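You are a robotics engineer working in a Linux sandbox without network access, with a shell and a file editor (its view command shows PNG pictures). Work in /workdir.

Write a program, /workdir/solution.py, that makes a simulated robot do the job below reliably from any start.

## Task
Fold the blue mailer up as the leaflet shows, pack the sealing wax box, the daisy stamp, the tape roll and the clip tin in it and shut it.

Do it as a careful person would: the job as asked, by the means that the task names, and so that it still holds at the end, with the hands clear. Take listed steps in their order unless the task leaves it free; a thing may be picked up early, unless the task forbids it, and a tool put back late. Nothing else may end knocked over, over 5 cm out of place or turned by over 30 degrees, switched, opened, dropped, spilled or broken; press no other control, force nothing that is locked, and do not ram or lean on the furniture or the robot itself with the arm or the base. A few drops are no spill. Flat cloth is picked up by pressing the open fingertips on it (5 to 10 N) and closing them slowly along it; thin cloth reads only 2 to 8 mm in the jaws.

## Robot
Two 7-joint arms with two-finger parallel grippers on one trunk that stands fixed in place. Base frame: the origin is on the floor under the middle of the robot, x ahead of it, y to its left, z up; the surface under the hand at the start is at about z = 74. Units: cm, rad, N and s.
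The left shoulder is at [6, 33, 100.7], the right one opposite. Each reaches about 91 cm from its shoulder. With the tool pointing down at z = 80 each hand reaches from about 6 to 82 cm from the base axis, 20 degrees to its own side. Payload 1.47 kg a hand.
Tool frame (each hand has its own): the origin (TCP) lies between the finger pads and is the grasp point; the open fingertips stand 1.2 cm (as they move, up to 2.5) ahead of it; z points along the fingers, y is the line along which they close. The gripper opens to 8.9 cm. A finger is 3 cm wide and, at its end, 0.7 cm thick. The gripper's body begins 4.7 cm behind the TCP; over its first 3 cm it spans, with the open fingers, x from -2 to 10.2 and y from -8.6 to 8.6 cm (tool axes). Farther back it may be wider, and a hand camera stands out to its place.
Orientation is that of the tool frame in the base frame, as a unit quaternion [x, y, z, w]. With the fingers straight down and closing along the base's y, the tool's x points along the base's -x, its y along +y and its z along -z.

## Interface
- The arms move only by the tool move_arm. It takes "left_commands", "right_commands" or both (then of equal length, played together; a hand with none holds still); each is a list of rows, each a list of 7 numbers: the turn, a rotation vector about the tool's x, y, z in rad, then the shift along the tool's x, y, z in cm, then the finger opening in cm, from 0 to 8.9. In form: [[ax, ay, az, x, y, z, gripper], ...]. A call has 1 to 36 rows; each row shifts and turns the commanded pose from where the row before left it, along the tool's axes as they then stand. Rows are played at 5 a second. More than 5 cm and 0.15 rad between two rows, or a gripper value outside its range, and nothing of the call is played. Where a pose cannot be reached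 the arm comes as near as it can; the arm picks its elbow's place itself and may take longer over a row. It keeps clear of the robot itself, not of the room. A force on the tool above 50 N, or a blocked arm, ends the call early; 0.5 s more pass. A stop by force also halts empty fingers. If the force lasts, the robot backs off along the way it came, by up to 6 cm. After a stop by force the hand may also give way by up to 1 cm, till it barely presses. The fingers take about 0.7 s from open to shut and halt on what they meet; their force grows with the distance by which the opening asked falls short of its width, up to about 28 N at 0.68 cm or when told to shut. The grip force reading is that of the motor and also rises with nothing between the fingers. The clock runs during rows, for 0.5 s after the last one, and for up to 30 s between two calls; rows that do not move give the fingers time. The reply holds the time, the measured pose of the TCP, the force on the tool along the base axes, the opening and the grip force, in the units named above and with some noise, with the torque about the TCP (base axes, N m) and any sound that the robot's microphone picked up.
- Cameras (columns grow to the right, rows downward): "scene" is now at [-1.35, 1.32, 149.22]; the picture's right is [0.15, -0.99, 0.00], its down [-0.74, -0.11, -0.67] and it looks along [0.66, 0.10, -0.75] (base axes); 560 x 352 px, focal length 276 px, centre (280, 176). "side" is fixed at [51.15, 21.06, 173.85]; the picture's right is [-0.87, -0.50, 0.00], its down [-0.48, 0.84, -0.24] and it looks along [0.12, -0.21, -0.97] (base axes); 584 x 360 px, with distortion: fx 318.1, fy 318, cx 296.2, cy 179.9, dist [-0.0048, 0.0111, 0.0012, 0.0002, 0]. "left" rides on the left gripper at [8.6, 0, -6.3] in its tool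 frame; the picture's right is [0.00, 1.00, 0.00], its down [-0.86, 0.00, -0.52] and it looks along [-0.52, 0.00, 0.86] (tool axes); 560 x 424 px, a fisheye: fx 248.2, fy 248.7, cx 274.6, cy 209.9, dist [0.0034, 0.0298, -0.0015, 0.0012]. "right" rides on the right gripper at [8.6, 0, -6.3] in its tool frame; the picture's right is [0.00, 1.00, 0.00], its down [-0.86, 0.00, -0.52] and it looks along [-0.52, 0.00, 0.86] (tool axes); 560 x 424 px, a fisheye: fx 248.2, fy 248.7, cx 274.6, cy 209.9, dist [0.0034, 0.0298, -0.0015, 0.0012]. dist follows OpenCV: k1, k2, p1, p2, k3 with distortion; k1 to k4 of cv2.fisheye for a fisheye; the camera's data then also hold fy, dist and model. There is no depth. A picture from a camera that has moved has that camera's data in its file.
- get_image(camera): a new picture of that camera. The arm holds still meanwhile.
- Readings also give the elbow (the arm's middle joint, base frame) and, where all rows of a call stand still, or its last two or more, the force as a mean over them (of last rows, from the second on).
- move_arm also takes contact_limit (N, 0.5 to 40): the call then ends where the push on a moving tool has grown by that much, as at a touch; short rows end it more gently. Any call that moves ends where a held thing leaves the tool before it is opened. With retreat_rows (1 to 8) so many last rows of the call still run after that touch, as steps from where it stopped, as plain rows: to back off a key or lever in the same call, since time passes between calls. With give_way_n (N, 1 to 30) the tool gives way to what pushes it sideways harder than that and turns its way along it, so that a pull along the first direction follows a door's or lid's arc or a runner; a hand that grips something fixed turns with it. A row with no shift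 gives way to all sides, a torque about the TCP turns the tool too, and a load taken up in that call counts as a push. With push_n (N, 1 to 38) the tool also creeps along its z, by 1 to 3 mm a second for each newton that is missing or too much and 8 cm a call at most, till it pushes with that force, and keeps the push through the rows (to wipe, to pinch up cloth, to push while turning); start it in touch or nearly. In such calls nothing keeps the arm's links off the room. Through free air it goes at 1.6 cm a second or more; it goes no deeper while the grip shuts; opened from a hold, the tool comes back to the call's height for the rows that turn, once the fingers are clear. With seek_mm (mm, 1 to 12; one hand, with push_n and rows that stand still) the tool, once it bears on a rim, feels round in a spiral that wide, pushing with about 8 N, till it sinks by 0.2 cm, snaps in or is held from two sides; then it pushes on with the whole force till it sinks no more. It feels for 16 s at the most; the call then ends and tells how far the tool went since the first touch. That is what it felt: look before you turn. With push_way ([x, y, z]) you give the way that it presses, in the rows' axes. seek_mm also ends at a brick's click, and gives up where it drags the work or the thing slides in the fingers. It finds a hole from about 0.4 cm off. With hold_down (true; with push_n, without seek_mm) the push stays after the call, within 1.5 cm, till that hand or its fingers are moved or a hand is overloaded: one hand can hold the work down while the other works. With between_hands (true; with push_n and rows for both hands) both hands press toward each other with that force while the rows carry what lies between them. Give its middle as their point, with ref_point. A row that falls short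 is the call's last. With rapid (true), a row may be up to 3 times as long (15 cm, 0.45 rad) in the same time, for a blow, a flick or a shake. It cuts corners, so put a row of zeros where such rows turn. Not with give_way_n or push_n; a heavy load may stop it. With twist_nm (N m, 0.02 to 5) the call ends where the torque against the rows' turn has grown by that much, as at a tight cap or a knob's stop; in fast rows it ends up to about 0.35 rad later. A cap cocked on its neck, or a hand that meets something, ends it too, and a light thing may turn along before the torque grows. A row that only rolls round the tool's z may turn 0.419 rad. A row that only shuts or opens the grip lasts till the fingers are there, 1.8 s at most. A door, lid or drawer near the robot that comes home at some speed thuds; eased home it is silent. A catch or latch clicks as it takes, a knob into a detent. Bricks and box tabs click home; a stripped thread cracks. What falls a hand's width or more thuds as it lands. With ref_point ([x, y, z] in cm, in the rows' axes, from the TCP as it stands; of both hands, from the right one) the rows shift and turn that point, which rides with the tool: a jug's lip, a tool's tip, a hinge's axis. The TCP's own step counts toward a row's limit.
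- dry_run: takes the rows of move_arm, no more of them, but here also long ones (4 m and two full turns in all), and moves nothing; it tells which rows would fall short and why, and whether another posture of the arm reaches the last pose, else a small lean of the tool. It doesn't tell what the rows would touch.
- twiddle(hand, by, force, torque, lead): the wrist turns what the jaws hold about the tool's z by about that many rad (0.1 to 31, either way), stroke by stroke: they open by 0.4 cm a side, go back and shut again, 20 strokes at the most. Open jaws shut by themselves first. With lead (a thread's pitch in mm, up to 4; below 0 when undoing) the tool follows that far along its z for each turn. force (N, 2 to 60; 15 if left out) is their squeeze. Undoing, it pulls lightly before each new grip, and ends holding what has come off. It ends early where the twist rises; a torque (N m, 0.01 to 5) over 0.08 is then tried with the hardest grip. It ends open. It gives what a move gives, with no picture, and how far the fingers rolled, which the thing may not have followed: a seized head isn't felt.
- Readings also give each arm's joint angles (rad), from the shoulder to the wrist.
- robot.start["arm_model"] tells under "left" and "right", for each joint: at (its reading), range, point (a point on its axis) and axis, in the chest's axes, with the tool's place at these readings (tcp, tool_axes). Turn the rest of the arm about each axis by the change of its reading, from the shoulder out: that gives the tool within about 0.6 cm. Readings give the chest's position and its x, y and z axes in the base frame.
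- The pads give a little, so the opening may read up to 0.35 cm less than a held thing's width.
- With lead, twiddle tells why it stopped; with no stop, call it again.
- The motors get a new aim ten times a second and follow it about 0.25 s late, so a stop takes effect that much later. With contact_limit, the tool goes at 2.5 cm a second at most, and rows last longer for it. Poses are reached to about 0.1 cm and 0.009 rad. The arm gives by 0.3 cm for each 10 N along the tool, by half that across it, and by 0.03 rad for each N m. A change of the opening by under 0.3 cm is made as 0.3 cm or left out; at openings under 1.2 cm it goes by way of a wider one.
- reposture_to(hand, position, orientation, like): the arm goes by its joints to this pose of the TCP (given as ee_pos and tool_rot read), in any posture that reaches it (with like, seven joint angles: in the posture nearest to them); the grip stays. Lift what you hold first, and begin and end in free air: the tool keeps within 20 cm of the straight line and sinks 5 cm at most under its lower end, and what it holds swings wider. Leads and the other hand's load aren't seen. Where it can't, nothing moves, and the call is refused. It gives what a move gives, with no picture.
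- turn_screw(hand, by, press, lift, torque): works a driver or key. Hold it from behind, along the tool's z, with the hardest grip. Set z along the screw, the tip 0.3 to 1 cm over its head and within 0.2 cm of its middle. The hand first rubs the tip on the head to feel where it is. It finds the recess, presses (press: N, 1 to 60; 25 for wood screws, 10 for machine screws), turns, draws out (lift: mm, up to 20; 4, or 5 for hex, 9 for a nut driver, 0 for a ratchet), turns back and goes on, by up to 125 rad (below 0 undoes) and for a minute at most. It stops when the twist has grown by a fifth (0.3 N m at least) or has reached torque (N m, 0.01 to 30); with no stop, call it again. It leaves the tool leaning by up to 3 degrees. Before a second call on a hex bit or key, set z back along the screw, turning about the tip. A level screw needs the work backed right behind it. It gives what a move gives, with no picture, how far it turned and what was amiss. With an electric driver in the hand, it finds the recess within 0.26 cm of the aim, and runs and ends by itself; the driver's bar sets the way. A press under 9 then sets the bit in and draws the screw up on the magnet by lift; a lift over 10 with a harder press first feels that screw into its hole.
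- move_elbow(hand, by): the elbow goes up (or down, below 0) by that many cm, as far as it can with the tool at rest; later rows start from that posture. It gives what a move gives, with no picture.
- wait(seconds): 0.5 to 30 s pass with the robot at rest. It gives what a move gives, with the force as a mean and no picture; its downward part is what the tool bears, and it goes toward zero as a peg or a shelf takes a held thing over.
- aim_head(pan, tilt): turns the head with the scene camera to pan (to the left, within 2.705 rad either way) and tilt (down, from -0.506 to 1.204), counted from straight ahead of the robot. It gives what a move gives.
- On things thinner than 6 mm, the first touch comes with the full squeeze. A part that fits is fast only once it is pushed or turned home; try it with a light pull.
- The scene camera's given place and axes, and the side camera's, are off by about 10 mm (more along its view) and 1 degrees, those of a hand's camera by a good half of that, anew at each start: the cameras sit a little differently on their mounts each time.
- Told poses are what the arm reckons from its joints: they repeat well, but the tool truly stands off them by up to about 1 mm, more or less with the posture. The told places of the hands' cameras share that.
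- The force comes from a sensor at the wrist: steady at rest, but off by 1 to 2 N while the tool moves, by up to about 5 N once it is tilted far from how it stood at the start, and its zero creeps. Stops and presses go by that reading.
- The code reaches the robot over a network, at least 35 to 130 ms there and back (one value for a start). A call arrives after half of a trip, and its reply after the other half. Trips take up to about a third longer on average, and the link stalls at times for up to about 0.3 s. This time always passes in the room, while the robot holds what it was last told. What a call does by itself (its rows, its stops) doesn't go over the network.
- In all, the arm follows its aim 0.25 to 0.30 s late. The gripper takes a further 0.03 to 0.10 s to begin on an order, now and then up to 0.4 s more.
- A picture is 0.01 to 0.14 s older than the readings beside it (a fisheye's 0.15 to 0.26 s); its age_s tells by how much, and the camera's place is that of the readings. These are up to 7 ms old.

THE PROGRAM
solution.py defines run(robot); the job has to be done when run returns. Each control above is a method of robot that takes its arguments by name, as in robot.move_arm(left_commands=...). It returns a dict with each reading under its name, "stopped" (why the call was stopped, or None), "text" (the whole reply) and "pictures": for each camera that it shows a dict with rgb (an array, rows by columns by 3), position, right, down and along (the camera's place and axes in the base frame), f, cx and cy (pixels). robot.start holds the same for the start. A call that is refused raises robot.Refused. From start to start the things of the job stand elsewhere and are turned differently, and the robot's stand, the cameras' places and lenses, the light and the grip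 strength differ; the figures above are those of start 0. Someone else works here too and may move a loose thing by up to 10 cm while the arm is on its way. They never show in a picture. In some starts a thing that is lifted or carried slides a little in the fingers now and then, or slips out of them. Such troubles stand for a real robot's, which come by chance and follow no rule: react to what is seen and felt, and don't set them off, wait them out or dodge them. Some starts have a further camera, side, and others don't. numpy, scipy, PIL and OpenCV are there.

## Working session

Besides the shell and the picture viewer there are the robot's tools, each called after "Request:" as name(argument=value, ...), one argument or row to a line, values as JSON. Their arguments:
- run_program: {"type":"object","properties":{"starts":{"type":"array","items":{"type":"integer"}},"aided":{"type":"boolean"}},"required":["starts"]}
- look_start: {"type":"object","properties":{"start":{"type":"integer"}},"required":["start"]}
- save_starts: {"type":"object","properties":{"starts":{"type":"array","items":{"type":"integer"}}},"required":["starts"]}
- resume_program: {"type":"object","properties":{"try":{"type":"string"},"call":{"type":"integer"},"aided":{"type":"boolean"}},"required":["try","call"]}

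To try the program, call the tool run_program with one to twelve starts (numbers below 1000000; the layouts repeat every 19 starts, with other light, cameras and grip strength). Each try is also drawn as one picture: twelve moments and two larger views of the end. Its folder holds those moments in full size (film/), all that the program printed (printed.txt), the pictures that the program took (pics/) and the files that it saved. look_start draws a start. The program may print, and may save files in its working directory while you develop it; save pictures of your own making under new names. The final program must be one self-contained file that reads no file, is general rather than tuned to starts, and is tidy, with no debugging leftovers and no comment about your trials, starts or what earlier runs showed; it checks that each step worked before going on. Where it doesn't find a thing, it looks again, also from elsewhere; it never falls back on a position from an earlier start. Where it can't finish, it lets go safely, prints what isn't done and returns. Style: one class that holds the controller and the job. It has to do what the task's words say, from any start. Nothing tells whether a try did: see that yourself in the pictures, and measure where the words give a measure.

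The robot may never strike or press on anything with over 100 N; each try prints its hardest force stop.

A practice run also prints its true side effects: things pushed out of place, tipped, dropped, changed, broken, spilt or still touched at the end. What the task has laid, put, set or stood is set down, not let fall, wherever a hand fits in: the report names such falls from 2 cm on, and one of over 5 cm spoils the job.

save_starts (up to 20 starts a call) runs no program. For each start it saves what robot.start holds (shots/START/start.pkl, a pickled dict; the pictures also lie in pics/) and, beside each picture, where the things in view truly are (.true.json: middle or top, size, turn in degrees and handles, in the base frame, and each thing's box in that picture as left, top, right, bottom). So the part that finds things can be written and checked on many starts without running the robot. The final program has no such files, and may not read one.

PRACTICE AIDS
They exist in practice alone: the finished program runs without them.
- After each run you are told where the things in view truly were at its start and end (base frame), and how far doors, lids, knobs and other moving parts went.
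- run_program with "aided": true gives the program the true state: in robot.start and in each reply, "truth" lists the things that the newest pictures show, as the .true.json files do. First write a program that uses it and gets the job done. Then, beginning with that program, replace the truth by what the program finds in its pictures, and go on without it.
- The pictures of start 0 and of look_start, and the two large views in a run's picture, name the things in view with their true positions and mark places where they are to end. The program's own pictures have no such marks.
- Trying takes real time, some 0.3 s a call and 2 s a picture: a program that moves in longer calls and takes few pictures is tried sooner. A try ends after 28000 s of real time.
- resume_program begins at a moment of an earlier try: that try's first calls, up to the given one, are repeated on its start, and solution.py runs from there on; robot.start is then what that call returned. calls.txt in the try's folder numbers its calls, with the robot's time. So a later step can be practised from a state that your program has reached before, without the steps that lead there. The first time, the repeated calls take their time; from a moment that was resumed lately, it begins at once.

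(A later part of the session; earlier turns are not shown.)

View /workdir/tmp/a.png

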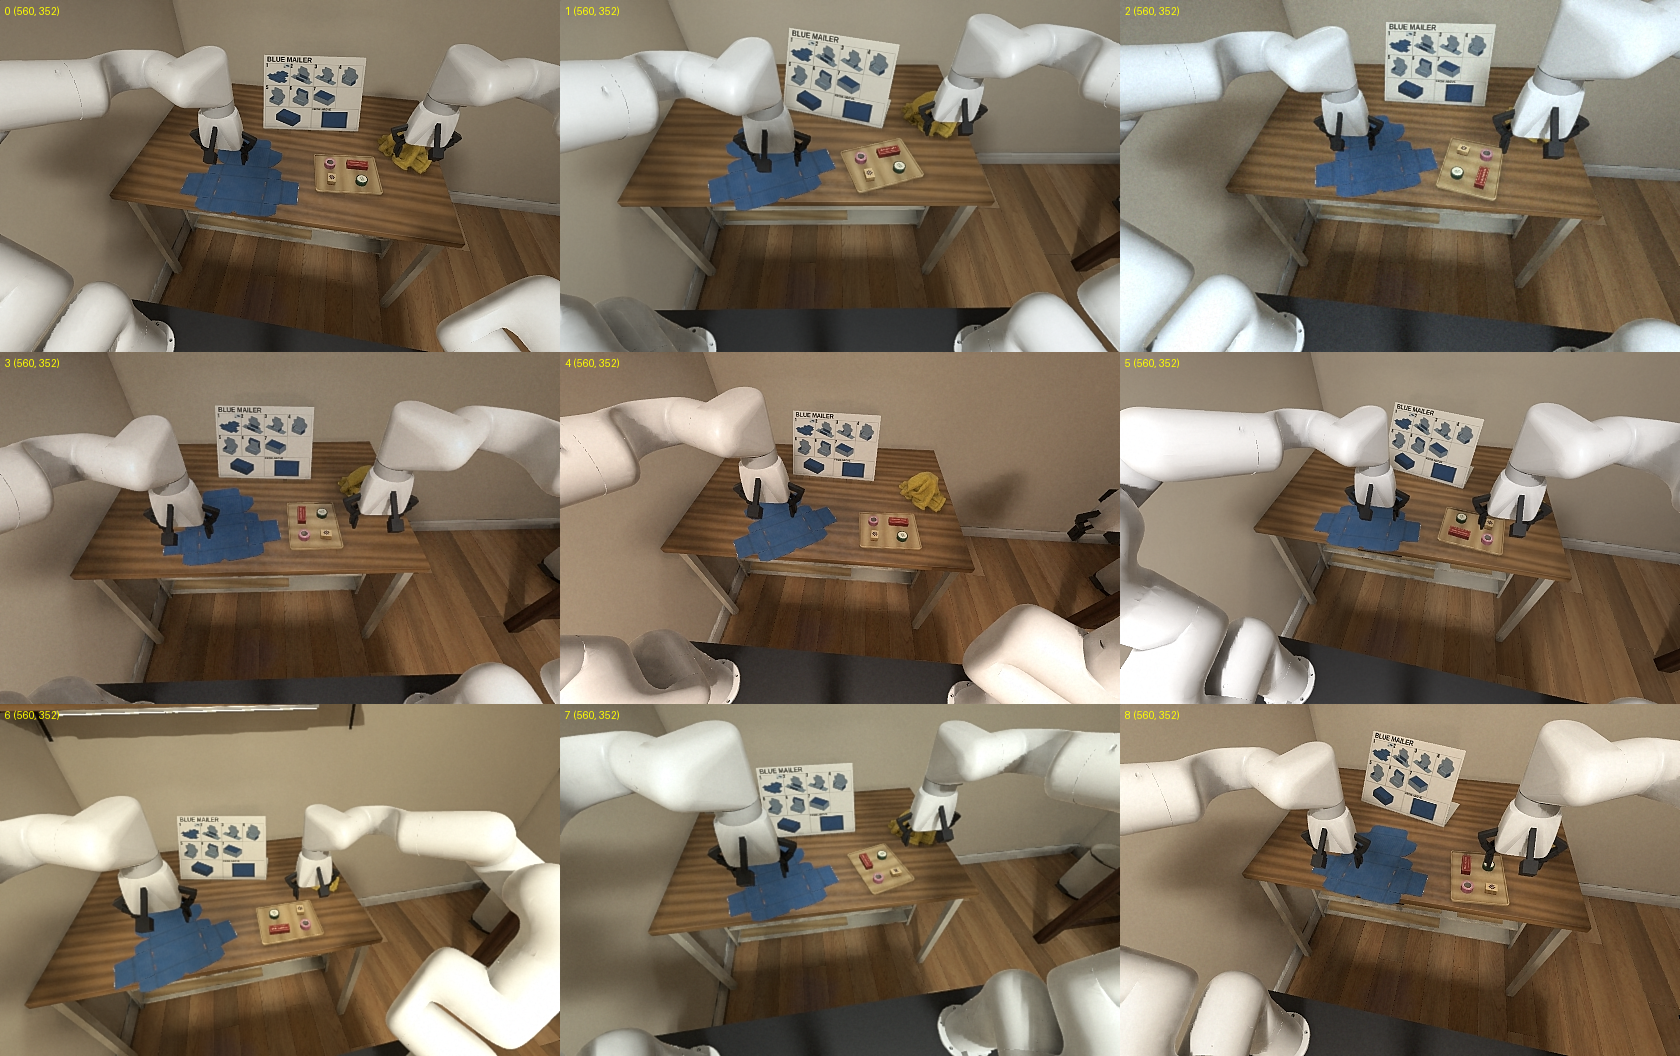

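View /workdir/tmp/b.png

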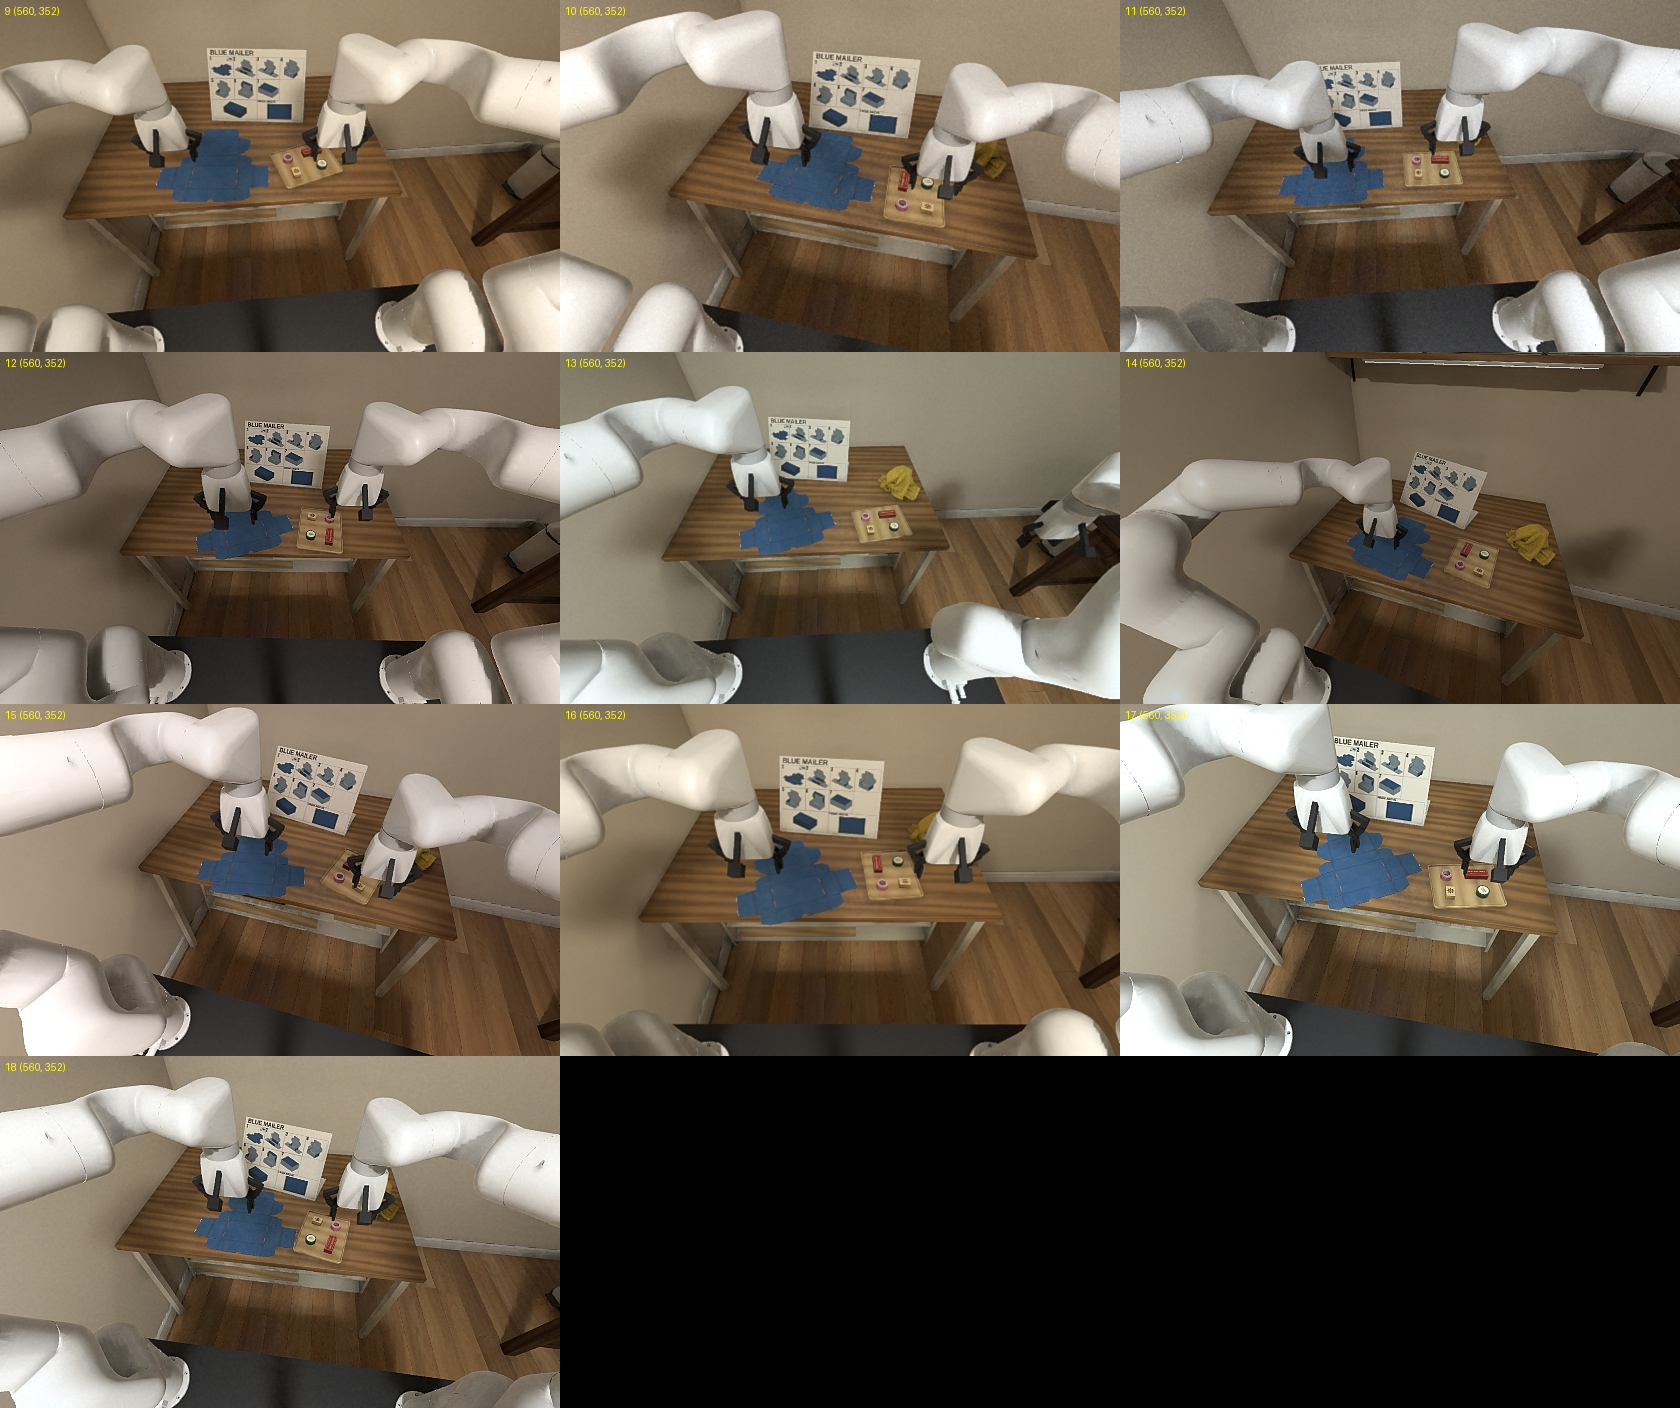

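```bash
cd /workdir; cat > tmp/geo.py <<'E'
import json,glob,pickle,numpy as np,collections
acc=collections.defaultdict(list)
for s in range(19):
    T={}
    for f in glob.glob(f'shots/{s}/pics/*.true.json'):
        for t in json.load(open(f))['things']: T[t['name']]=t
    m=T['blue mailer']; c=np.array(m['centre'])
    ax=np.array(T['blue mailer back wall']['pivot'])-np.array(T['blue mailer front wall']['pivot'])
    a=np.radians(m['yaw']+90)
    R=np.array([[np.cos(a),-np.sin(a),0],[np.sin(a),np.cos(a),0],[0,0,1]])
    for n,t in T.items():
        if 'pivot' in t:
            acc[n].append(np.r_[R.T@(np.array(t['centre'])-c),R.T@(np.array(t['pivot'])-c),R.T@np.array(t['axis']),t['now'],t['shut_open'], R.T@(np.array(t['handles'][0])-c) if 'handles' in t else [0,0,0]])
        elif 'inside' in n: acc[n].append(R.T@(np.array(t['top'])-c))
        elif 'mailer' not in n and s==0: print(n)
np.set_printoptions(precision=2,suppress=True,linewidth=200)
for n,v in acc.items(): print(n,len(v),np.mean(v,0))
E
python3 tmp/geo.py
cat > cam.py <<'E'
import numpy as np, cv2, json
from PIL import Image
def load(path):
    c=json.load(open(path.replace('.png','.json'))); c['rgb']=np.array(Image.open(path).convert('RGB')); return c
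def project(c,P):
    P=np.asarray(P,float); d=P-np.array(c['position'])
    x,y,z=d@np.array(c['right']),d@np.array(c['down']),d@np.array(c['along'])
    f=c['f'];fy=c.get('fy',f)
    if c.get('model')=='fisheye':
        r=np.hypot(x,y)+1e-9; t=np.arctan2(r,z); k=c['dist']; t2=t*t
        td=t*(1+t2*(k[0]+t2*(k[1]+t2*(k[2]+t2*k[3])))); u=x/r*td; v=y/r*td
    else:
        u=x/z; v=y/z
        if 'dist' in c:
            k1,k2,p1,p2,k3=c['dist']; r2=u*u+v*v; s=1+r2*(k1+r2*(k2+r2*k3))
            u,v=u*s+2*p1*u*v+p2*(r2+2*u*u), v*s+p1*(r2+2*v*v)+2*p2*u*v
    return np.stack([c['cx']+f*u,c['cy']+fy*v],-1)
def rectify(c,o,yaw,xr,yr,z,res=20):
    xs=np.arange(xr[1],xr[0],-1/res); ys=np.arange(yr[1],yr[0],-1/res)
    X,Y=np.meshgrid(xs,ys,indexing='ij'); ca,sa=np.cos(yaw),np.sin(yaw)
    P=np.stack([o[0]+ca*X-sa*Y,o[1]+sa*X+ca*Y,np.full_like(X,z)],-1)
    uv=project(c,P).astype(np.float32)
    return cv2.remap(c['rgb'],uv[...,0],uv[...,1],cv2.INTER_CUBIC)
E
python3 -c "
from cam import *
c=load('shots/0/pics/000_left.png')
im=rectify(c,(58.6,23.9),np.radians(2),(-20,45),(-30,30),74.2,16)
for k in range(-30,46,5):
    cv2.line(im,(0,int((45-k)*16)),(15,int((45-k)*16)),(255,255,0)); cv2.putText(im,str(k),(16,int((45-k)*16)+4),0,0.4,(255,255,0))
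    cv2.line(im,(int((30-k)*16),0),(int((30-k)*16),15),(255,255,0)); cv2.putText(im,str(k),(int((30-k)*16)-6,28),0,0.4,(255,255,0))
Image.fromarray(im).save('tmp/a.png')"
```

```text
sealing wax box
daisy stamp
tape roll
clip tin
gift trayTraceback (most recent call last):
  File "/workdir/tmp/geo.py", line 8, in <module>
    ax=np.array(T['blue mailer back wall']['pivot'])-np.array(T['blue mailer front wall']['pivot'])
                ~^^^^^^^^^^^^^^^^^^^^^^^^^
KeyError: 'blue mailer back wall'
```

View /workdir/tmp/a.png

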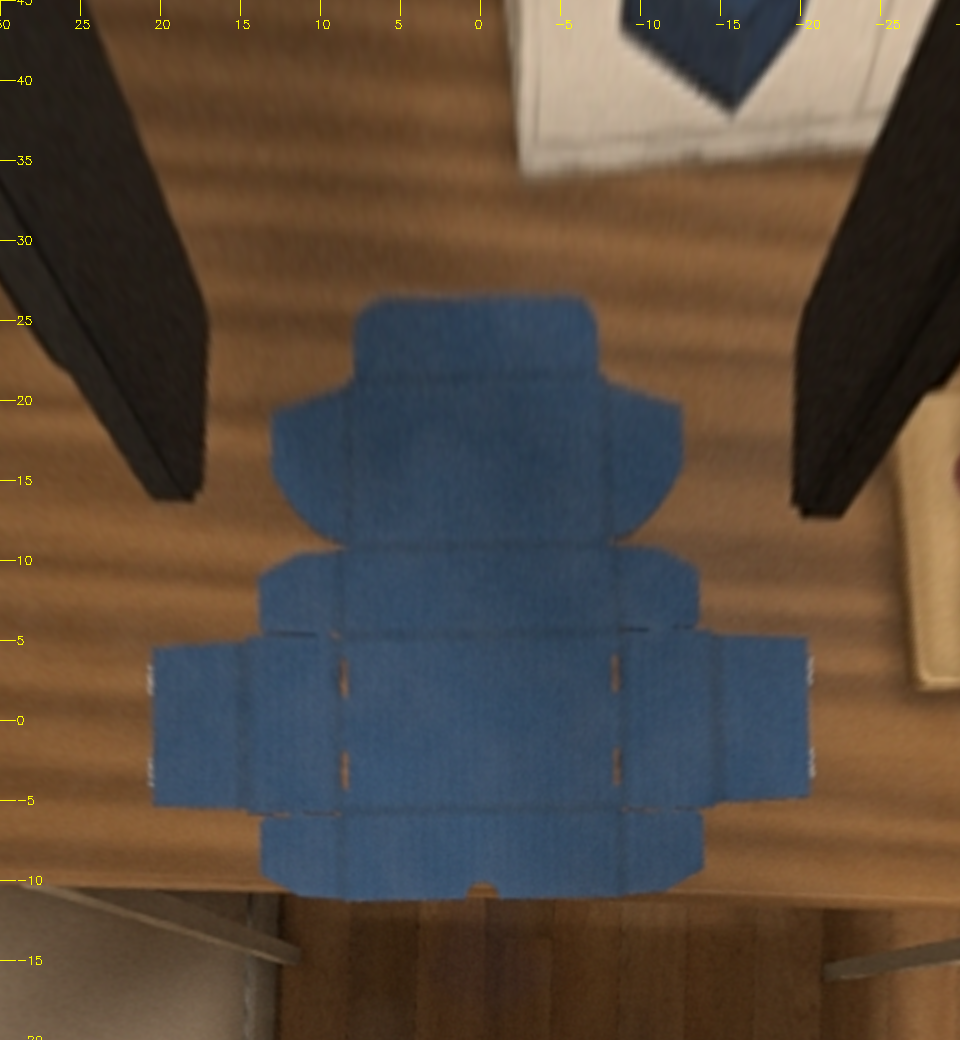

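```bash
cd /workdir; sed -i '/^    ax=np/d' tmp/geo.py; python3 tmp/geo.py
cat > lib0.py <<'E'
import numpy as np, cv2, time, pickle
from scipy.spatial.transform import Rotation as Rot, Slerp
np.set_printoptions(precision=2, suppress=True, linewidth=200)
L, R = 'left', 'right'

def unit(v):
    v = np.asarray(v, float); return v / np.linalg.norm(v)

def frame(z, x):
    z = unit(z); x = np.asarray(x, float); x = unit(x - z * (x @ z))
    return np.column_stack([x, np.cross(z, x), z])

class Base:
    def __init__(self, robot):
        self.robot = robot
        self.last = robot.start
        self.pose = {}
        self.gap = {}
        self.n = 0
        for h in (L, R):
            self.sync(h)
            self.gap[h] = min(8.9, robot.start[h + '_finger_gap'])

    def sync(self, h):
        self.pose[h] = (np.array(self.last[h + '_ee_pos'], float), Rot.from_quat(self.last[h + '_tool_rot']).as_matrix())

    def call(self, name, **kw):
        self.n += 1
        r = getattr(self.robot, name)(**kw)
        if 'left_ee_pos' in r: self.last = r
        return r

    def pic(self, cam):
        r = self.call('get_image', camera=cam)
        return r

    def rows(self, h, ways, n):
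        p, M = self.pose[h]; out = []
        for (q, N, g), k in zip(ways, n):
            q = np.asarray(q, float)
            rv = Rot.from_matrix(M.T @ N).as_rotvec() / k
            dp = (q - p) / k
            for i in range(k):
                out.append([*rv, *(M.T @ dp), g])
                M = M @ Rot.from_rotvec(rv).as_matrix()
            p, M = q, N
        return out

    def go(self, left=None, right=None, step=4.0, turn=0.13, **kw):
        W = {h: w for h, w in ((L, left), (R, right)) if w is not None}
        for h in W:
            if isinstance(W[h], tuple): W[h] = [W[h]]
        m = max(len(w) for w in W.values())
        n = [1] * m
        for h, w in W.items():
            W[h] = w = list(w) + [w[-1]] * (m - len(w))
            p, M = self.pose[h]
            for i, (q, N, g) in enumerate(w):
                n[i] = max(n[i], int(np.ceil(np.linalg.norm(np.asarray(q) - p) / step - 1e-6)), int(np.ceil(Rot.from_matrix(M.T @ N).magnitude() / turn - 1e-6)))
                p, M = np.asarray(q, float), N
        rows = {h: [[float(v) for v in r] for r in self.rows(h, W[h], n)] for h in W}
        for a in range(0, sum(n), 36):
            r = self.call('move_arm', **{h + '_commands': rows[h][a:a + 36] for h in W}, **kw)
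            if r['stopped']: break
        for h in W:
            self.pose[h] = (np.asarray(W[h][-1][0], float), W[h][-1][1]); self.gap[h] = W[h][-1][2]
        return r
E
cat > exp.py <<'E'
def run(robot):
    b = Base(robot)
    for t in robot.start['truth']: print(t)
    D = frame([0,0,-1],[-1,0,0])
    r = b.go(left=([50,24,88],D,8.9))
    print(r['text']); print(r.keys(), list(r['pictures']))
    r = b.pic('left'); print(r['text'])
    for t in r['truth']: print(t)
    r = b.go(left=([70,24,86],D,8.9)); b.pic('left')
    r = b.go(left=([55,9,83],D,8.9)); b.pic('left')
    # leaflet
    r = b.go(left=([66,12,95],frame([0.5,0,-0.86],[-1,0,0]),8.9)); print(r['text']); b.pic('left')
    r = b.go(left=([55,30,100],D,8.9))
    F = frame([0.9,0,-0.43],[0,0,-1])
    r = b.go(right=([72,8,100],F,8.9)); print(r['text']); b.pic('right')
    r = b.go(right=([80,8,100],F,8.9)); print(r['text']); b.pic('right')
    b.pic('scene'); b.pic('side')
E
cat lib0.py exp.py > solution.py
```

```text
sealing wax box
daisy stamp
tape roll
clip tin
gift tray
blue mailer inside 19 [0.42 0.01 0.1 ]
blue mailer front wall 19 [-8.42  0.    0.   -5.6   0.    0.   -0.    1.    0.    0.   90.    0.    0.    0.    0.  ]
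blue mailer right front ear 19 [ -8.28 -11.31   0.    -8.48  -8.83   0.    -1.    -0.     0.     0.    90.     0.    -7.89 -13.23   0.  ]
blue mailer left front ear 19 [-8.31 11.3   0.   -8.52  8.83  0.    1.    0.    0.    0.   90.    0.   -7.91 13.24  0.  ]
blue mailer right outer wall 18 [  0.01 -11.94   0.     0.01  -9.07   0.    -1.    -0.     0.     0.    90.     0.     0.     0.     0.  ]
blue mailer left outer wall 19 [-0.02 11.96  0.   -0.    9.1   0.    1.    0.    0.    0.   90.    0.    0.    0.    0.  ]
blue mailer right wall top 18 [  0.02 -15.01   0.     0.01 -14.77   0.    -1.     0.     0.     0.    90.     0.     0.     0.     0.  ]
blue mailer back wall 14 [ 8.45  0.01  0.    5.6   0.02  0.   -0.   -1.    0.    0.   90.    0.    0.    0.    0.  ]
blue mailer left wall top 17 [-0.03 15.03  0.   -0.03 14.8   0.    1.    0.    0.    0.   90.    0.    0.    0.    0.  ]
blue mailer right inner wall 13 [  0.03 -18.05   0.     0.02 -15.25   0.    -1.    -0.     0.     0.    90.     0.     0.04 -20.08   0.  ]
blue mailer left inner wall 10 [-0.02 18.08  0.   -0.02 15.28  0.    1.    0.    0.    0.   90.    0.   -0.01 20.12  0.  ]
blue mailer left back ear 6 [ 8.31 11.32  0.    8.52  8.86  0.    1.    0.    0.    0.   90.    0.    7.91 13.26  0.  ]
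blue mailer right back ear 4 [  8.28 -11.3    0.     8.48  -8.86   0.    -1.     0.     0.     0.    90.     0.     7.89 -13.25   0.  ]
```

Request:
run_program(
  starts=[0],
  aided=true,
)

```text
start 0: the program ran to its end; ended at 13 s after 15 calls; force stops 0; side effects: none; picture: runs/002_start0/film.png
truly, at the start (base frame, cm): blue mailer middle [58.6, 23.9, 74.1], turned -88.0 degrees; sealing wax box middle [76.2, -18.1, 75.4], turned -88.0 degrees; blue mailer inside top [59.0, 23.9, 74.2], turned -88.0 degrees; daisy stamp middle [67.2, -8.5, 75.5], turned 179.0 degrees; tape roll middle [75.1, -7.7, 75.4], turned -174.0 degrees; clip tin middle [68.3, -19.5, 75.4], turned -159.0 degrees; blue mailer front wall middle [50.1, 23.5, 74.1], turned to 0.0 degrees (shut 90.0, open 0.0); blue mailer right front ear middle [50.8, 12.2, 74.1], turned to -0.0 degrees (shut 90.0, open 0.0); blue mailer left front ear middle [49.8, 34.8, 74.1], turned to -0.0 degrees (shut 90.0, open 0.0); blue mailer right outer wall middle [59.1, 11.9, 74.1], turned to -0.0 degrees (shut 90.0, open 0.0); blue mailer left outer wall middle [58.0, 35.8, 74.1], turned to -0.0 degrees (shut 90.0, open 0.0); blue mailer right wall top middle [59.2, 8.8, 74.1], turned to 0.0 degrees (shut 90.0, open 0.0); blue mailer back wall middle [67.0, 24.2, 74.1], turned to -0.0 degrees (shut 90.0, open 0.0); blue mailer left wall top middle [57.9, 38.9, 74.1], turned to 0.0 degrees (shut 90.0, open 0.0); gift tray middle [71.8, -14.1, 74.6], turned -174.0 degrees; blue mailer right inner wall middle [59.3, 5.8, 74.1], turned to 0.0 degrees (shut 90.0, open 0.0)
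truly, at the end (base frame, cm): blue mailer middle [58.6, 23.9, 74.1], turned -88.0 degrees; sealing wax box middle [76.2, -18.1, 75.4], turned -88.0 degrees; blue mailer inside top [59.0, 23.9, 74.2], turned -88.0 degrees; daisy stamp middle [67.2, -8.5, 75.5], turned 179.0 degrees; tape roll middle [75.1, -7.7, 75.4], turned -174.0 degrees; clip tin middle [68.3, -19.5, 75.4], turned -159.0 degrees; blue mailer left outer wall middle [58.0, 35.8, 74.1], turned to -0.0 degrees (shut 90.0, open 0.0); blue mailer left front ear middle [49.8, 34.8, 74.1], turned to -0.0 degrees (shut 90.0, open 0.0); blue mailer right lid wing middle [75.9, 14.2, 74.1], turned to 0.0 degrees (shut 90.0, open 0.0); blue mailer front wall middle [50.1, 23.5, 74.1], turned to 0.0 degrees (shut 90.0, open 0.0); blue mailer left wall top middle [57.9, 38.9, 74.1], turned to 0.0 degrees (shut 90.0, open 0.0); blue mailer left inner wall middle [57.8, 41.9, 74.1], turned to 0.0 degrees (shut 90.0, open 0.0); blue mailer left back ear middle [66.4, 35.5, 74.1], turned to 0.0 degrees (shut 90.0, open 0.0); blue mailer back wall middle [67.0, 24.2, 74.1], turned to -0.0 degrees (shut 90.0, open 0.0); blue mailer right back ear middle [67.3, 12.9, 74.1], turned to 0.0 degrees (shut 90.0, open 0.0); mailer leaflet middle [105.7, 2.6, 87.3], turned -83.0 degrees
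truly, parts that move: blue mailer front wall turns from 90 (shut) to 0 (open) degrees: 0 at the start, 0 to 0 on the way, 0 at the end; blue mailer right front ear turns from 90 (shut) to 0 (open) degrees: -0 at the start, -0 to -0 on the way, -0 at the end; blue mailer left front ear turns from 90 (shut) to 0 (open) degrees: -0 at the start, -0 to -0 on the way, -0 at the end; blue mailer right outer wall turns from 90 (shut) to 0 (open) degrees: -0 at the start, -0 to -0 on the way, -0 at the end; blue mailer left outer wall turns from 90 (shut) to 0 (open) degrees: -0 at the start, -0 to -0 on the way, -0 at the end; blue mailer right wall top turns from 90 (shut) to 0 (open) degrees: 0 at the start, 0 to 0 on the way, 0 at the end; blue mailer back wall turns from 90 (shut) to 0 (open) degrees: -0 at the start, -0 to -0 on the way, -0 at the end; blue mailer left wall top turns from 90 (shut) to 0 (open) degrees: 0 at the start, 0 to 0 on the way, 0 at the end
 0.0], 'pivot': [66.7, 33.0, 74.1], 'now': 0.0, 'shut_open': [90.0, 0.0]}
clock: 6.6
left_ee_pos: [66.02, 12.09, 95.07]
left_tool_rot: [0.001, 0.966, 0.002, 0.258]
left_wrist_force: [0.2, -0.1, 0.1]
left_moment: [0.01, 0.04, 0.01]
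left_finger_gap: 8.87
left_gripper_force: 0.0
left_joint angles: [2.615, -0.511, -2.1, 1.852, -1.016, 0.731, -2.105]
left_elbow: [22.71, 37.39, 124.99]
right_ee_pos: [57.99, -28.03, 100.09]
right_tool_rot: [0.0, 1.0, 0.0, 0.0]
right_wrist_force: [-0.1, -0.2, 0.0]
right_moment: [0.04, -0.01, 0.01]
right_finger_gap: 8.87
right_gripper_force: 0.1
right_joint angles: [-1.059, 0.641, 1.503, 1.716, -0.648, 1.414, -2.597]
right_elbow: [19.3, -46.02, 124.0]
left joints allow a turn about the tool's z of: [1.047, -5.236]
chest position: [-0.01, 0.0, 100.71]
chest axes: [[1.0, 0.0, 0.0], [0.0, 1.0, 0.0], [0.0, 0.0, 1.0]]
head pan, tilt: [0.148, 0.843]
clock: 11.2
left_ee_pos: [54.92, 30.05, 100.03]
left_tool_rot: [0.0, 1.0, -0.001, -0.002]
left_wrist_force: [0.0, 0.0, 0.4]
left_moment: [0.01, 0.0, 0.0]
left_finger_gap: 8.87
left_gripper_force: 0.0
left_joint angles: [1.861, -0.386, -1.618, 1.868, -0.401, 1.281, -2.779]
left_elbow: [14.2, 42.29, 127.8]
right_ee_pos: [71.91, 8.05, 99.98]
right_tool_rot: [0.0, 0.845, 0.0, 0.534]
right_wrist_force: [2.6, -1.0, -1.5]
right_moment: [0.07, -0.04, 0.15]
right_finger_gap: 8.87
right_gripper_force: 0.1
right_joint angles: [0.112, 0.801, 0.845, 1.428, -1.904, 0.942, -1.405]
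right_elbow: [28.9, -26.49, 118.61]
right joints allow a turn about the tool's z of: [5.061, -1.571]
chest position: [-0.01, 0.01, 100.71]
chest axes: [[1.0, 0.0002, 0.0], [-0.0002, 1.0, 0.0], [0.0, 0.0, 1.0]]
head pan, tilt: [0.148, 0.843]
clock: 12.5
left_ee_pos: [54.94, 30.04, 100.03]
left_tool_rot: [0.0, 1.0, -0.001, -0.002]
left_wrist_force: [0.0, 0.1, 0.2]
left_moment: [-0.01, 0.0, 0.0]
left_finger_gap: 8.87
left_gripper_force: 0.0
left_joint angles: [1.861, -0.386, -1.616, 1.868, -0.401, 1.283, -2.779]
left_elbow: [14.2, 42.29, 127.8]
right_ee_pos: [80.0, 8.04, 99.99]
right_tool_rot: [0.0, 0.845, -0.001, 0.534]
right_wrist_force: [2.7, -1.2, -1.4]
right_moment: [0.07, 0.0, 0.16]
right_finger_gap: 8.87
right_gripper_force: 0.1
right_joint angles: [0.227, 1.047, 0.796, 0.986, -1.871, 0.859, -1.648]
right_elbow: [31.69, -23.19, 112.2]
right joints allow a turn about the tool's z of: [5.236, -1.396]
chest position: [0.0, 0.0, 100.71]
chest axes: [[1.0, 0.0, 0.0], [0.0, 1.0, 0.0], [0.0, 0.0, 1.0]]
head pan, tilt: [0.148, 0.843]
```

```bash
cd /workdir; ls runs/002_start0 runs/002_start0/*/; cat runs/002_start0/calls.txt | cut -c1-200; sed -n 17,62p runs/002_start0/printed.txt | cut -c1-330
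```

```text
runs/002_start0:
calls.txt
film
film.png
pics
printed.txt
solution.py

runs/002_start0/film/:
00_0s.png
01_0s.png
02_5s.png
03_5s.png
04_5s.png
05_11s.png
06_11s.png
07_13s.png
08_13s.png
09_13s.png
10_13s.png
11_13s.png

runs/002_start0/pics/:
000_left.json
000_left.png
000_right.json
000_right.png
000_scene.json
000_scene.png
000_side.json
000_side.png
002_left.json
002_left.png
004_left.json
004_left.png
006_left.json
006_left.png
009_left.json
009_left.png
013_right.json
013_right.png
015_right.json
015_right.png
016_scene.json
016_scene.png
017_side.json
017_side.png
1 1.2 s move_arm
2 1.3 s get_image
3 3.1 s move_arm
4 3.1 s get_image
5 5.0 s move_arm
6 5.0 s get_image
7 6.6 s move_arm
8 6.7 s get_image
9 8.5 s move_arm
10 11.2 s move_arm
11 11.3 s get_image
12 12.5 s move_arm
13 12.5 s get_image
14 12.6 s get_image
15 12.6 s get_image
clock: 1.2
left_ee_pos: [49.97, 24.01, 88.05]
left_tool_rot: [0.0, 1.0, 0.0, -0.001]
left_wrist_force: [0.2, 0.1, 0.6]
left_moment: [-0.03, 0.02, 0.0]
left_finger_gap: 8.87
left_gripper_force: 0.1
left_joint angles: [1.929, -0.405, -1.658, 2.229, -0.506, 0.941, -2.562]
left_elbow: [15.1, 42.39, 127.5]
right_ee_pos: [58.0, -28.06, 100.08]
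right_tool_rot: [0.0, 1.0, 0.0, 0.001]
right_wrist_force: [0.0, -0.1, 0.1]
right_moment: [0.02, 0.0, 0.0]
right_finger_gap: 8.87
right_gripper_force: 0.1
right_joint angles: [-1.061, 0.641, 1.503, 1.716, -0.648, 1.414, -2.599]
right_elbow: [19.22, -45.99, 124.01]
left joints allow a turn about the tool's z of: [0.873, -5.934]
chest position: [-0.01, 0.0, 100.71]
chest axes: [[1.0, 0.0, -0.0001], [0.0, 1.0, 0.0], [0.0001, 0.0, 1.0]]
head pan, tilt: [0.148, 0.843]
dict_keys(['stopped', 'text', 'clock', 'left_ee_pos', 'left_tool_rot', 'left_wrist_force', 'left_moment', 'left_finger_gap', 'left_gripper_force', 'left_joint angles', 'left_elbow', 'right_ee_pos', 'right_tool_rot', 'right_wrist_force', 'right_moment', 'right_finger_gap', 'right_gripper_force', 'right_joint angles', 'right_elbow
taken
{'name': 'blue mailer', 'centre': [58.6, 23.9, 74.1], 'size': [18.1, 11.2, 0.2], 'yaw': -88.0, 'tilt': 0, 'foot_top_z': [74.0, 74.2]}
{'name': 'sealing wax box', 'centre': [76.2, -18.1, 75.4], 'size': [8.0, 3.2, 2.0], 'yaw': -88.0, 'tilt': 0, 'foot_top_z': [74.4, 76.4]}
{'name': 'blue mailer inside', 'top': [59.0, 23.9, 74.2], 'size': [14.2, 8.6], 'yaw': -88.0}
{'name': 'daisy stamp', 'centre': [67.2, -8.5, 75.5], 'size': [4.0, 3.0, 2.2], 'yaw': 179.0, 'tilt': 0, 'foot_top_z': [74.4, 76.6]}
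{'name': 'tape roll', 'centre': [75.1, -7.7, 75.4], 'size': [4.2, 4.0, 2.0], 'yaw': -174.0, 'tilt': 0, 'foot_top_z': [74.4, 76.4]}
{'name': 'clip tin', 'centre': [68.3, -19.5, 75.4], 'size': [4.3, 4.3, 2.0], 'yaw': -159.0, 'tilt': 0, 'foot_top_z': [74.4, 76.4]}
{'name': 'blue mailer front wall', 'centre': [50.1, 23.5, 74.1], 'moves': 'turns', 'axis': [-0.04, 1.0, 0.0], 'pivot': [53.0, 23.6, 74.1], 'now': 0.0, 'shut_open': [90.0, 0.0]}
{'name': 'blue mailer left front ear', 'centre': [49.8, 34.8, 74.1], 'handles': [[50.1, 36.7, 74.1]], 'moves': 'turns', 'axis': [1.0, 0.04, 0.0], 'pivot': [49.7, 32.3, 74.1], 'now': -0.0, 'shut_open': [90.0, 0.0]}
{'name': 'blue mailer right front ear', 'centre': [50.8, 12.2, 74.1], 'handles': [[51.2, 10.3, 74.1]], 'moves': 'turns', 'axis': [-1.0, -0.04, 0.0], 'pivot': [50.4, 14.7, 74.1], 'now': -0.0, 'shut_open': [90.0, 0.0]}
{'name': 'blue mailer left outer wall', 'centre': [58.0, 35.8, 74.1], 'moves': 'turns', 'axis': [1.0, 0.04, 0.0], 'pivot': [58.2, 32.9, 74.1], 'now': -0.0, 'shut_open': [90.0, 0.0]}
{'name': 'blue mailer right outer wall', 'centre': [59.1, 11.9, 74.1], 'moves': 'turns', 'axis': [-1.0, -0.04, 0.0], 'pivot': [58.9, 14.8, 74.1], 'now': -0.0, 'shut_open': [90.0, 0.0]}
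{'name': 'blue mailer left wall top', 'centre': [57.9, 38.9, 74.1], 'moves': 'turns', 'axis': [1.0, 0.04, 0.0], 'pivot': [57.9, 38.6, 74.1], 'now': 0.0, 'shut_open': [90.0, 0.0]}
{'name': 'blue mailer back wall', 'centre': [67.0, 24.2, 74.1], 'moves': 'turns', 'axis': [0.04, -1.0, 0.0], 'pivot': [64.1, 24.1, 74.1], 'now': -0.0, 'shut_open': [90.0, 0.0]}
{'name': 'blue mailer right wall top', 'centre': [59.2, 8.8, 74.1], 'moves': 'turns', 'axis': [-1.0, -0.04, 0.0], 'pivot': [59.2, 9.1, 74.1], 'now': 0.0, 'shut_open': [90.0, 0.0]}
{'name': 'blue mailer left inner wall', 'centre': [57.8, 41.9, 74.1], 'handles': [[57.7, 43.9, 74.1]], 'moves': 'turns', 'axis': [1.0, 0.04, 0.0], 'pivot': [57.9, 39.1, 74.1], 'now': 0.0, 'shut_open': [90.0, 0.0]}
{'name': 'blue mailer left back ear', 'centre': [66.4, 35.5, 74.1], 'handles': [[65.9, 37.4, 74.1]], 'moves': 'turns', 'axis': [1.0, 0.04, 0.0], 'pivot': [66.7, 33.0, 74.1], 'now': 0.0, 'shut_open': [90.0, 0.0]}
clock: 6.6
left_ee_pos: [66.02, 12.09, 95.07]
left_tool_rot: [0.001, 0.966, 0.002, 0.258]
left_wrist_force: [0.2, -0.1, 0.1]
left_moment: [0.01, 0.04, 0.01]
left_finger_gap: 8.87
left_gripper_force: 0.0
```

View /workdir/runs/002_start0/film.png

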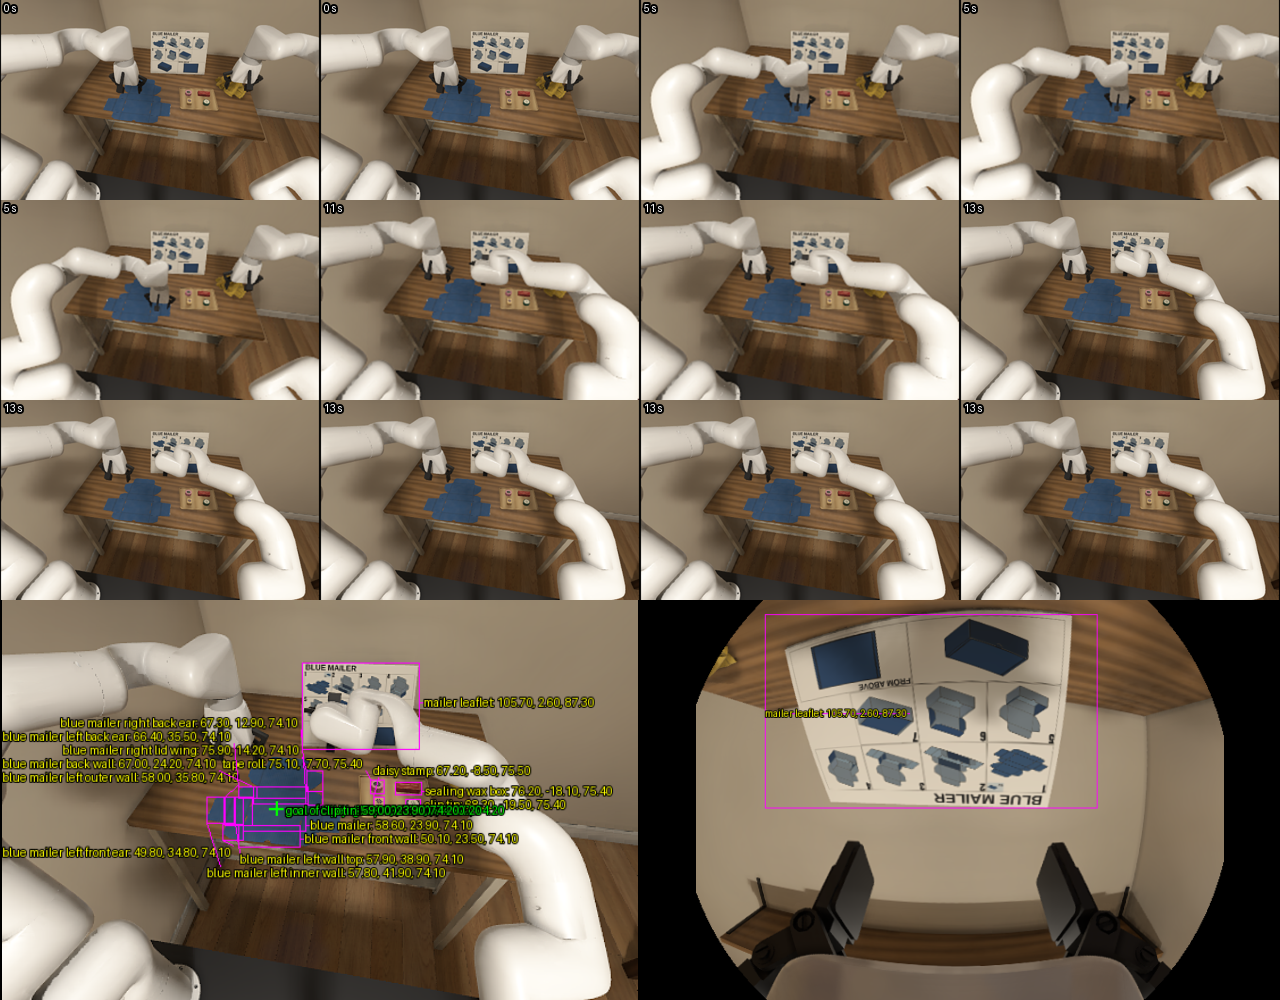

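```bash
cd /workdir; python3 -c "
from cam import *
c=load('runs/002_start0/pics/015_right.png')
o=np.array([105.7,2.6,87.3]); a=np.radians(7)
u=np.array([np.sin(a),-np.cos(a),0]); n=np.array([np.cos(a),np.sin(a),0]); t=np.radians(25); v=-(np.array([0,0,1])*np.cos(t)+n*np.sin(t))
U,V=np.meshgrid(np.arange(-21,21,1/32),np.arange(-16,16,1/32))
uv=project(c,o+U[...,None]*u+V[...,None]*v).astype(np.float32)
Image.fromarray(cv2.remap(c['rgb'],uv[...,0],uv[...,1],cv2.INTER_CUBIC)).save('tmp/a.png')
M=Image.new('RGB',(1680,848))
for i,n in enumerate(['002','004','006']):
    M.paste(Image.open(f'runs/002_start0/pics/{n}_left.png'),(i*560,0))
    c=load(f'runs/002_start0/pics/{n}_left.png')
    xr,yr=[((-13,13),(-17,17)),((4,30),(-17,17)),((-9,4),(-23,-6))][i]
    M.paste(Image.fromarray(rectify(c,(58.6,23.9),np.radians(2),xr,yr,74.2,[16,16,32][i])),(i*560,424))
M.save('tmp/b.png')
"
```

```text
(no output)
```

View /workdir/tmp/a.png

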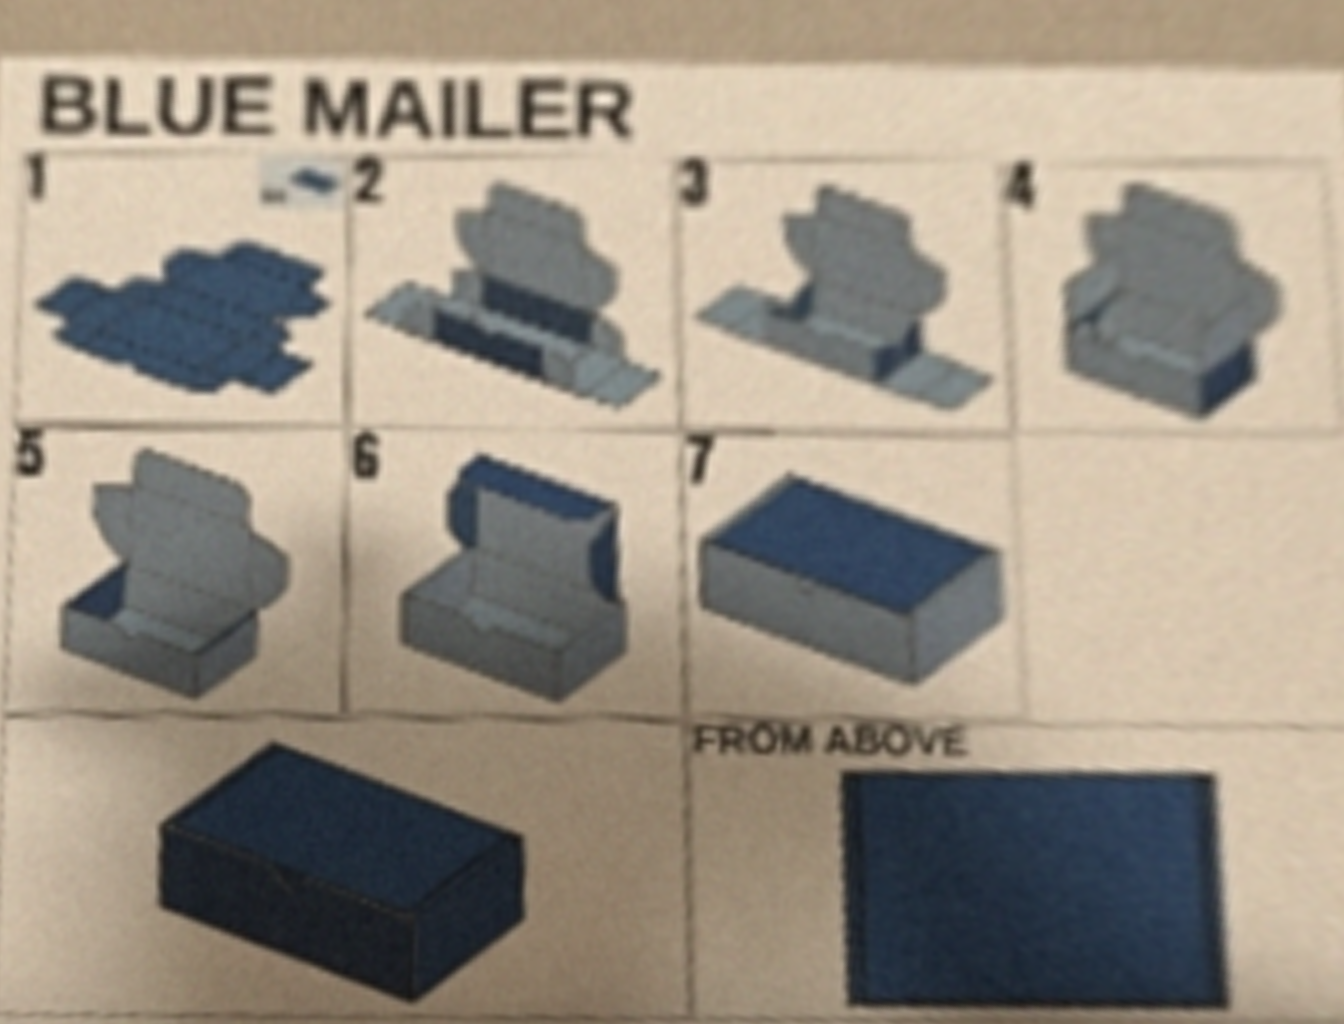

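View /workdir/tmp/b.png

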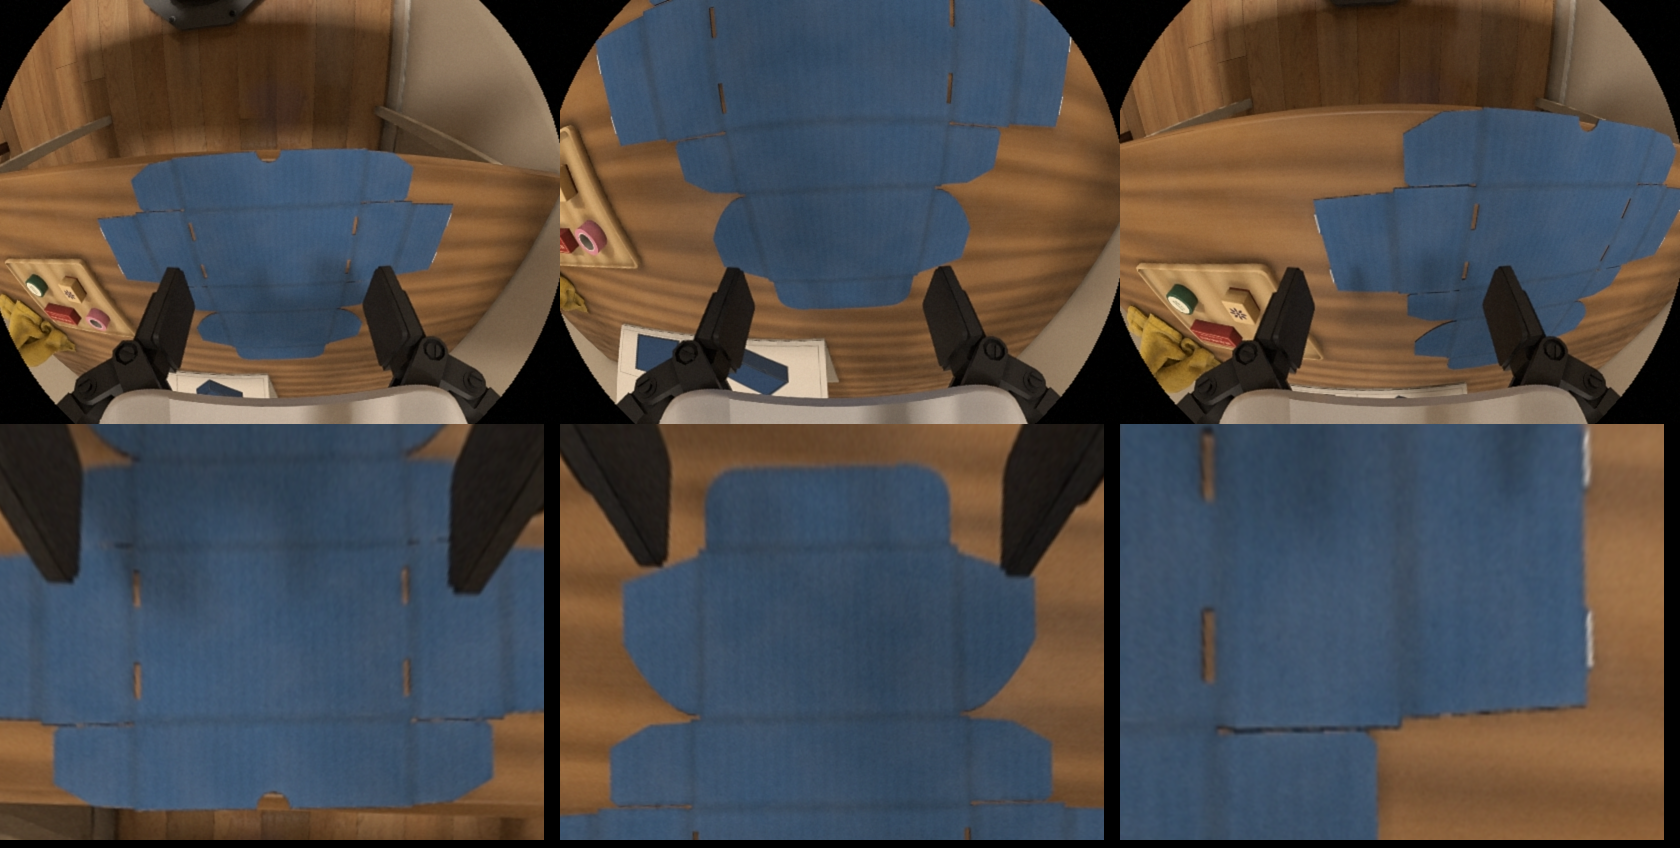

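```bash
cd /workdir; cat > exp.py <<'E'
def run(robot):
    b = Base(robot)
    log = []
    F = frame([0,1,0],[0,0,1])
    D = frame([0,0,-1],[-1,0,0])
    D2 = frame([0,0,-1],[0,1,0])
    b.go(left=([50,10,100],D,8.9), right=([50,-20,100],D,8.9))
    r = b.go(right=([50,-10,90],F,8.9)); print(r['text'])
    for M,gs,y in ((D,(0,),0),(D2,(0,3,6,8.9),0),(D2,(0,8.9),12),(D,(0,),12)):
        for g in gs:
            b.go(left=[([50,y+ (4 if M is D else 0),97],M,g)]*4)
            r = b.pic('right')
            log.append({k:v for k,v in r.items() if k!='truth'})
            print(g, r['left_finger_gap'], r['left_ee_pos'])
    pickle.dump(log,open('grip.pkl','wb'))
E
cat lib0.py exp.py > solution.py
```

```text
(no output)
```

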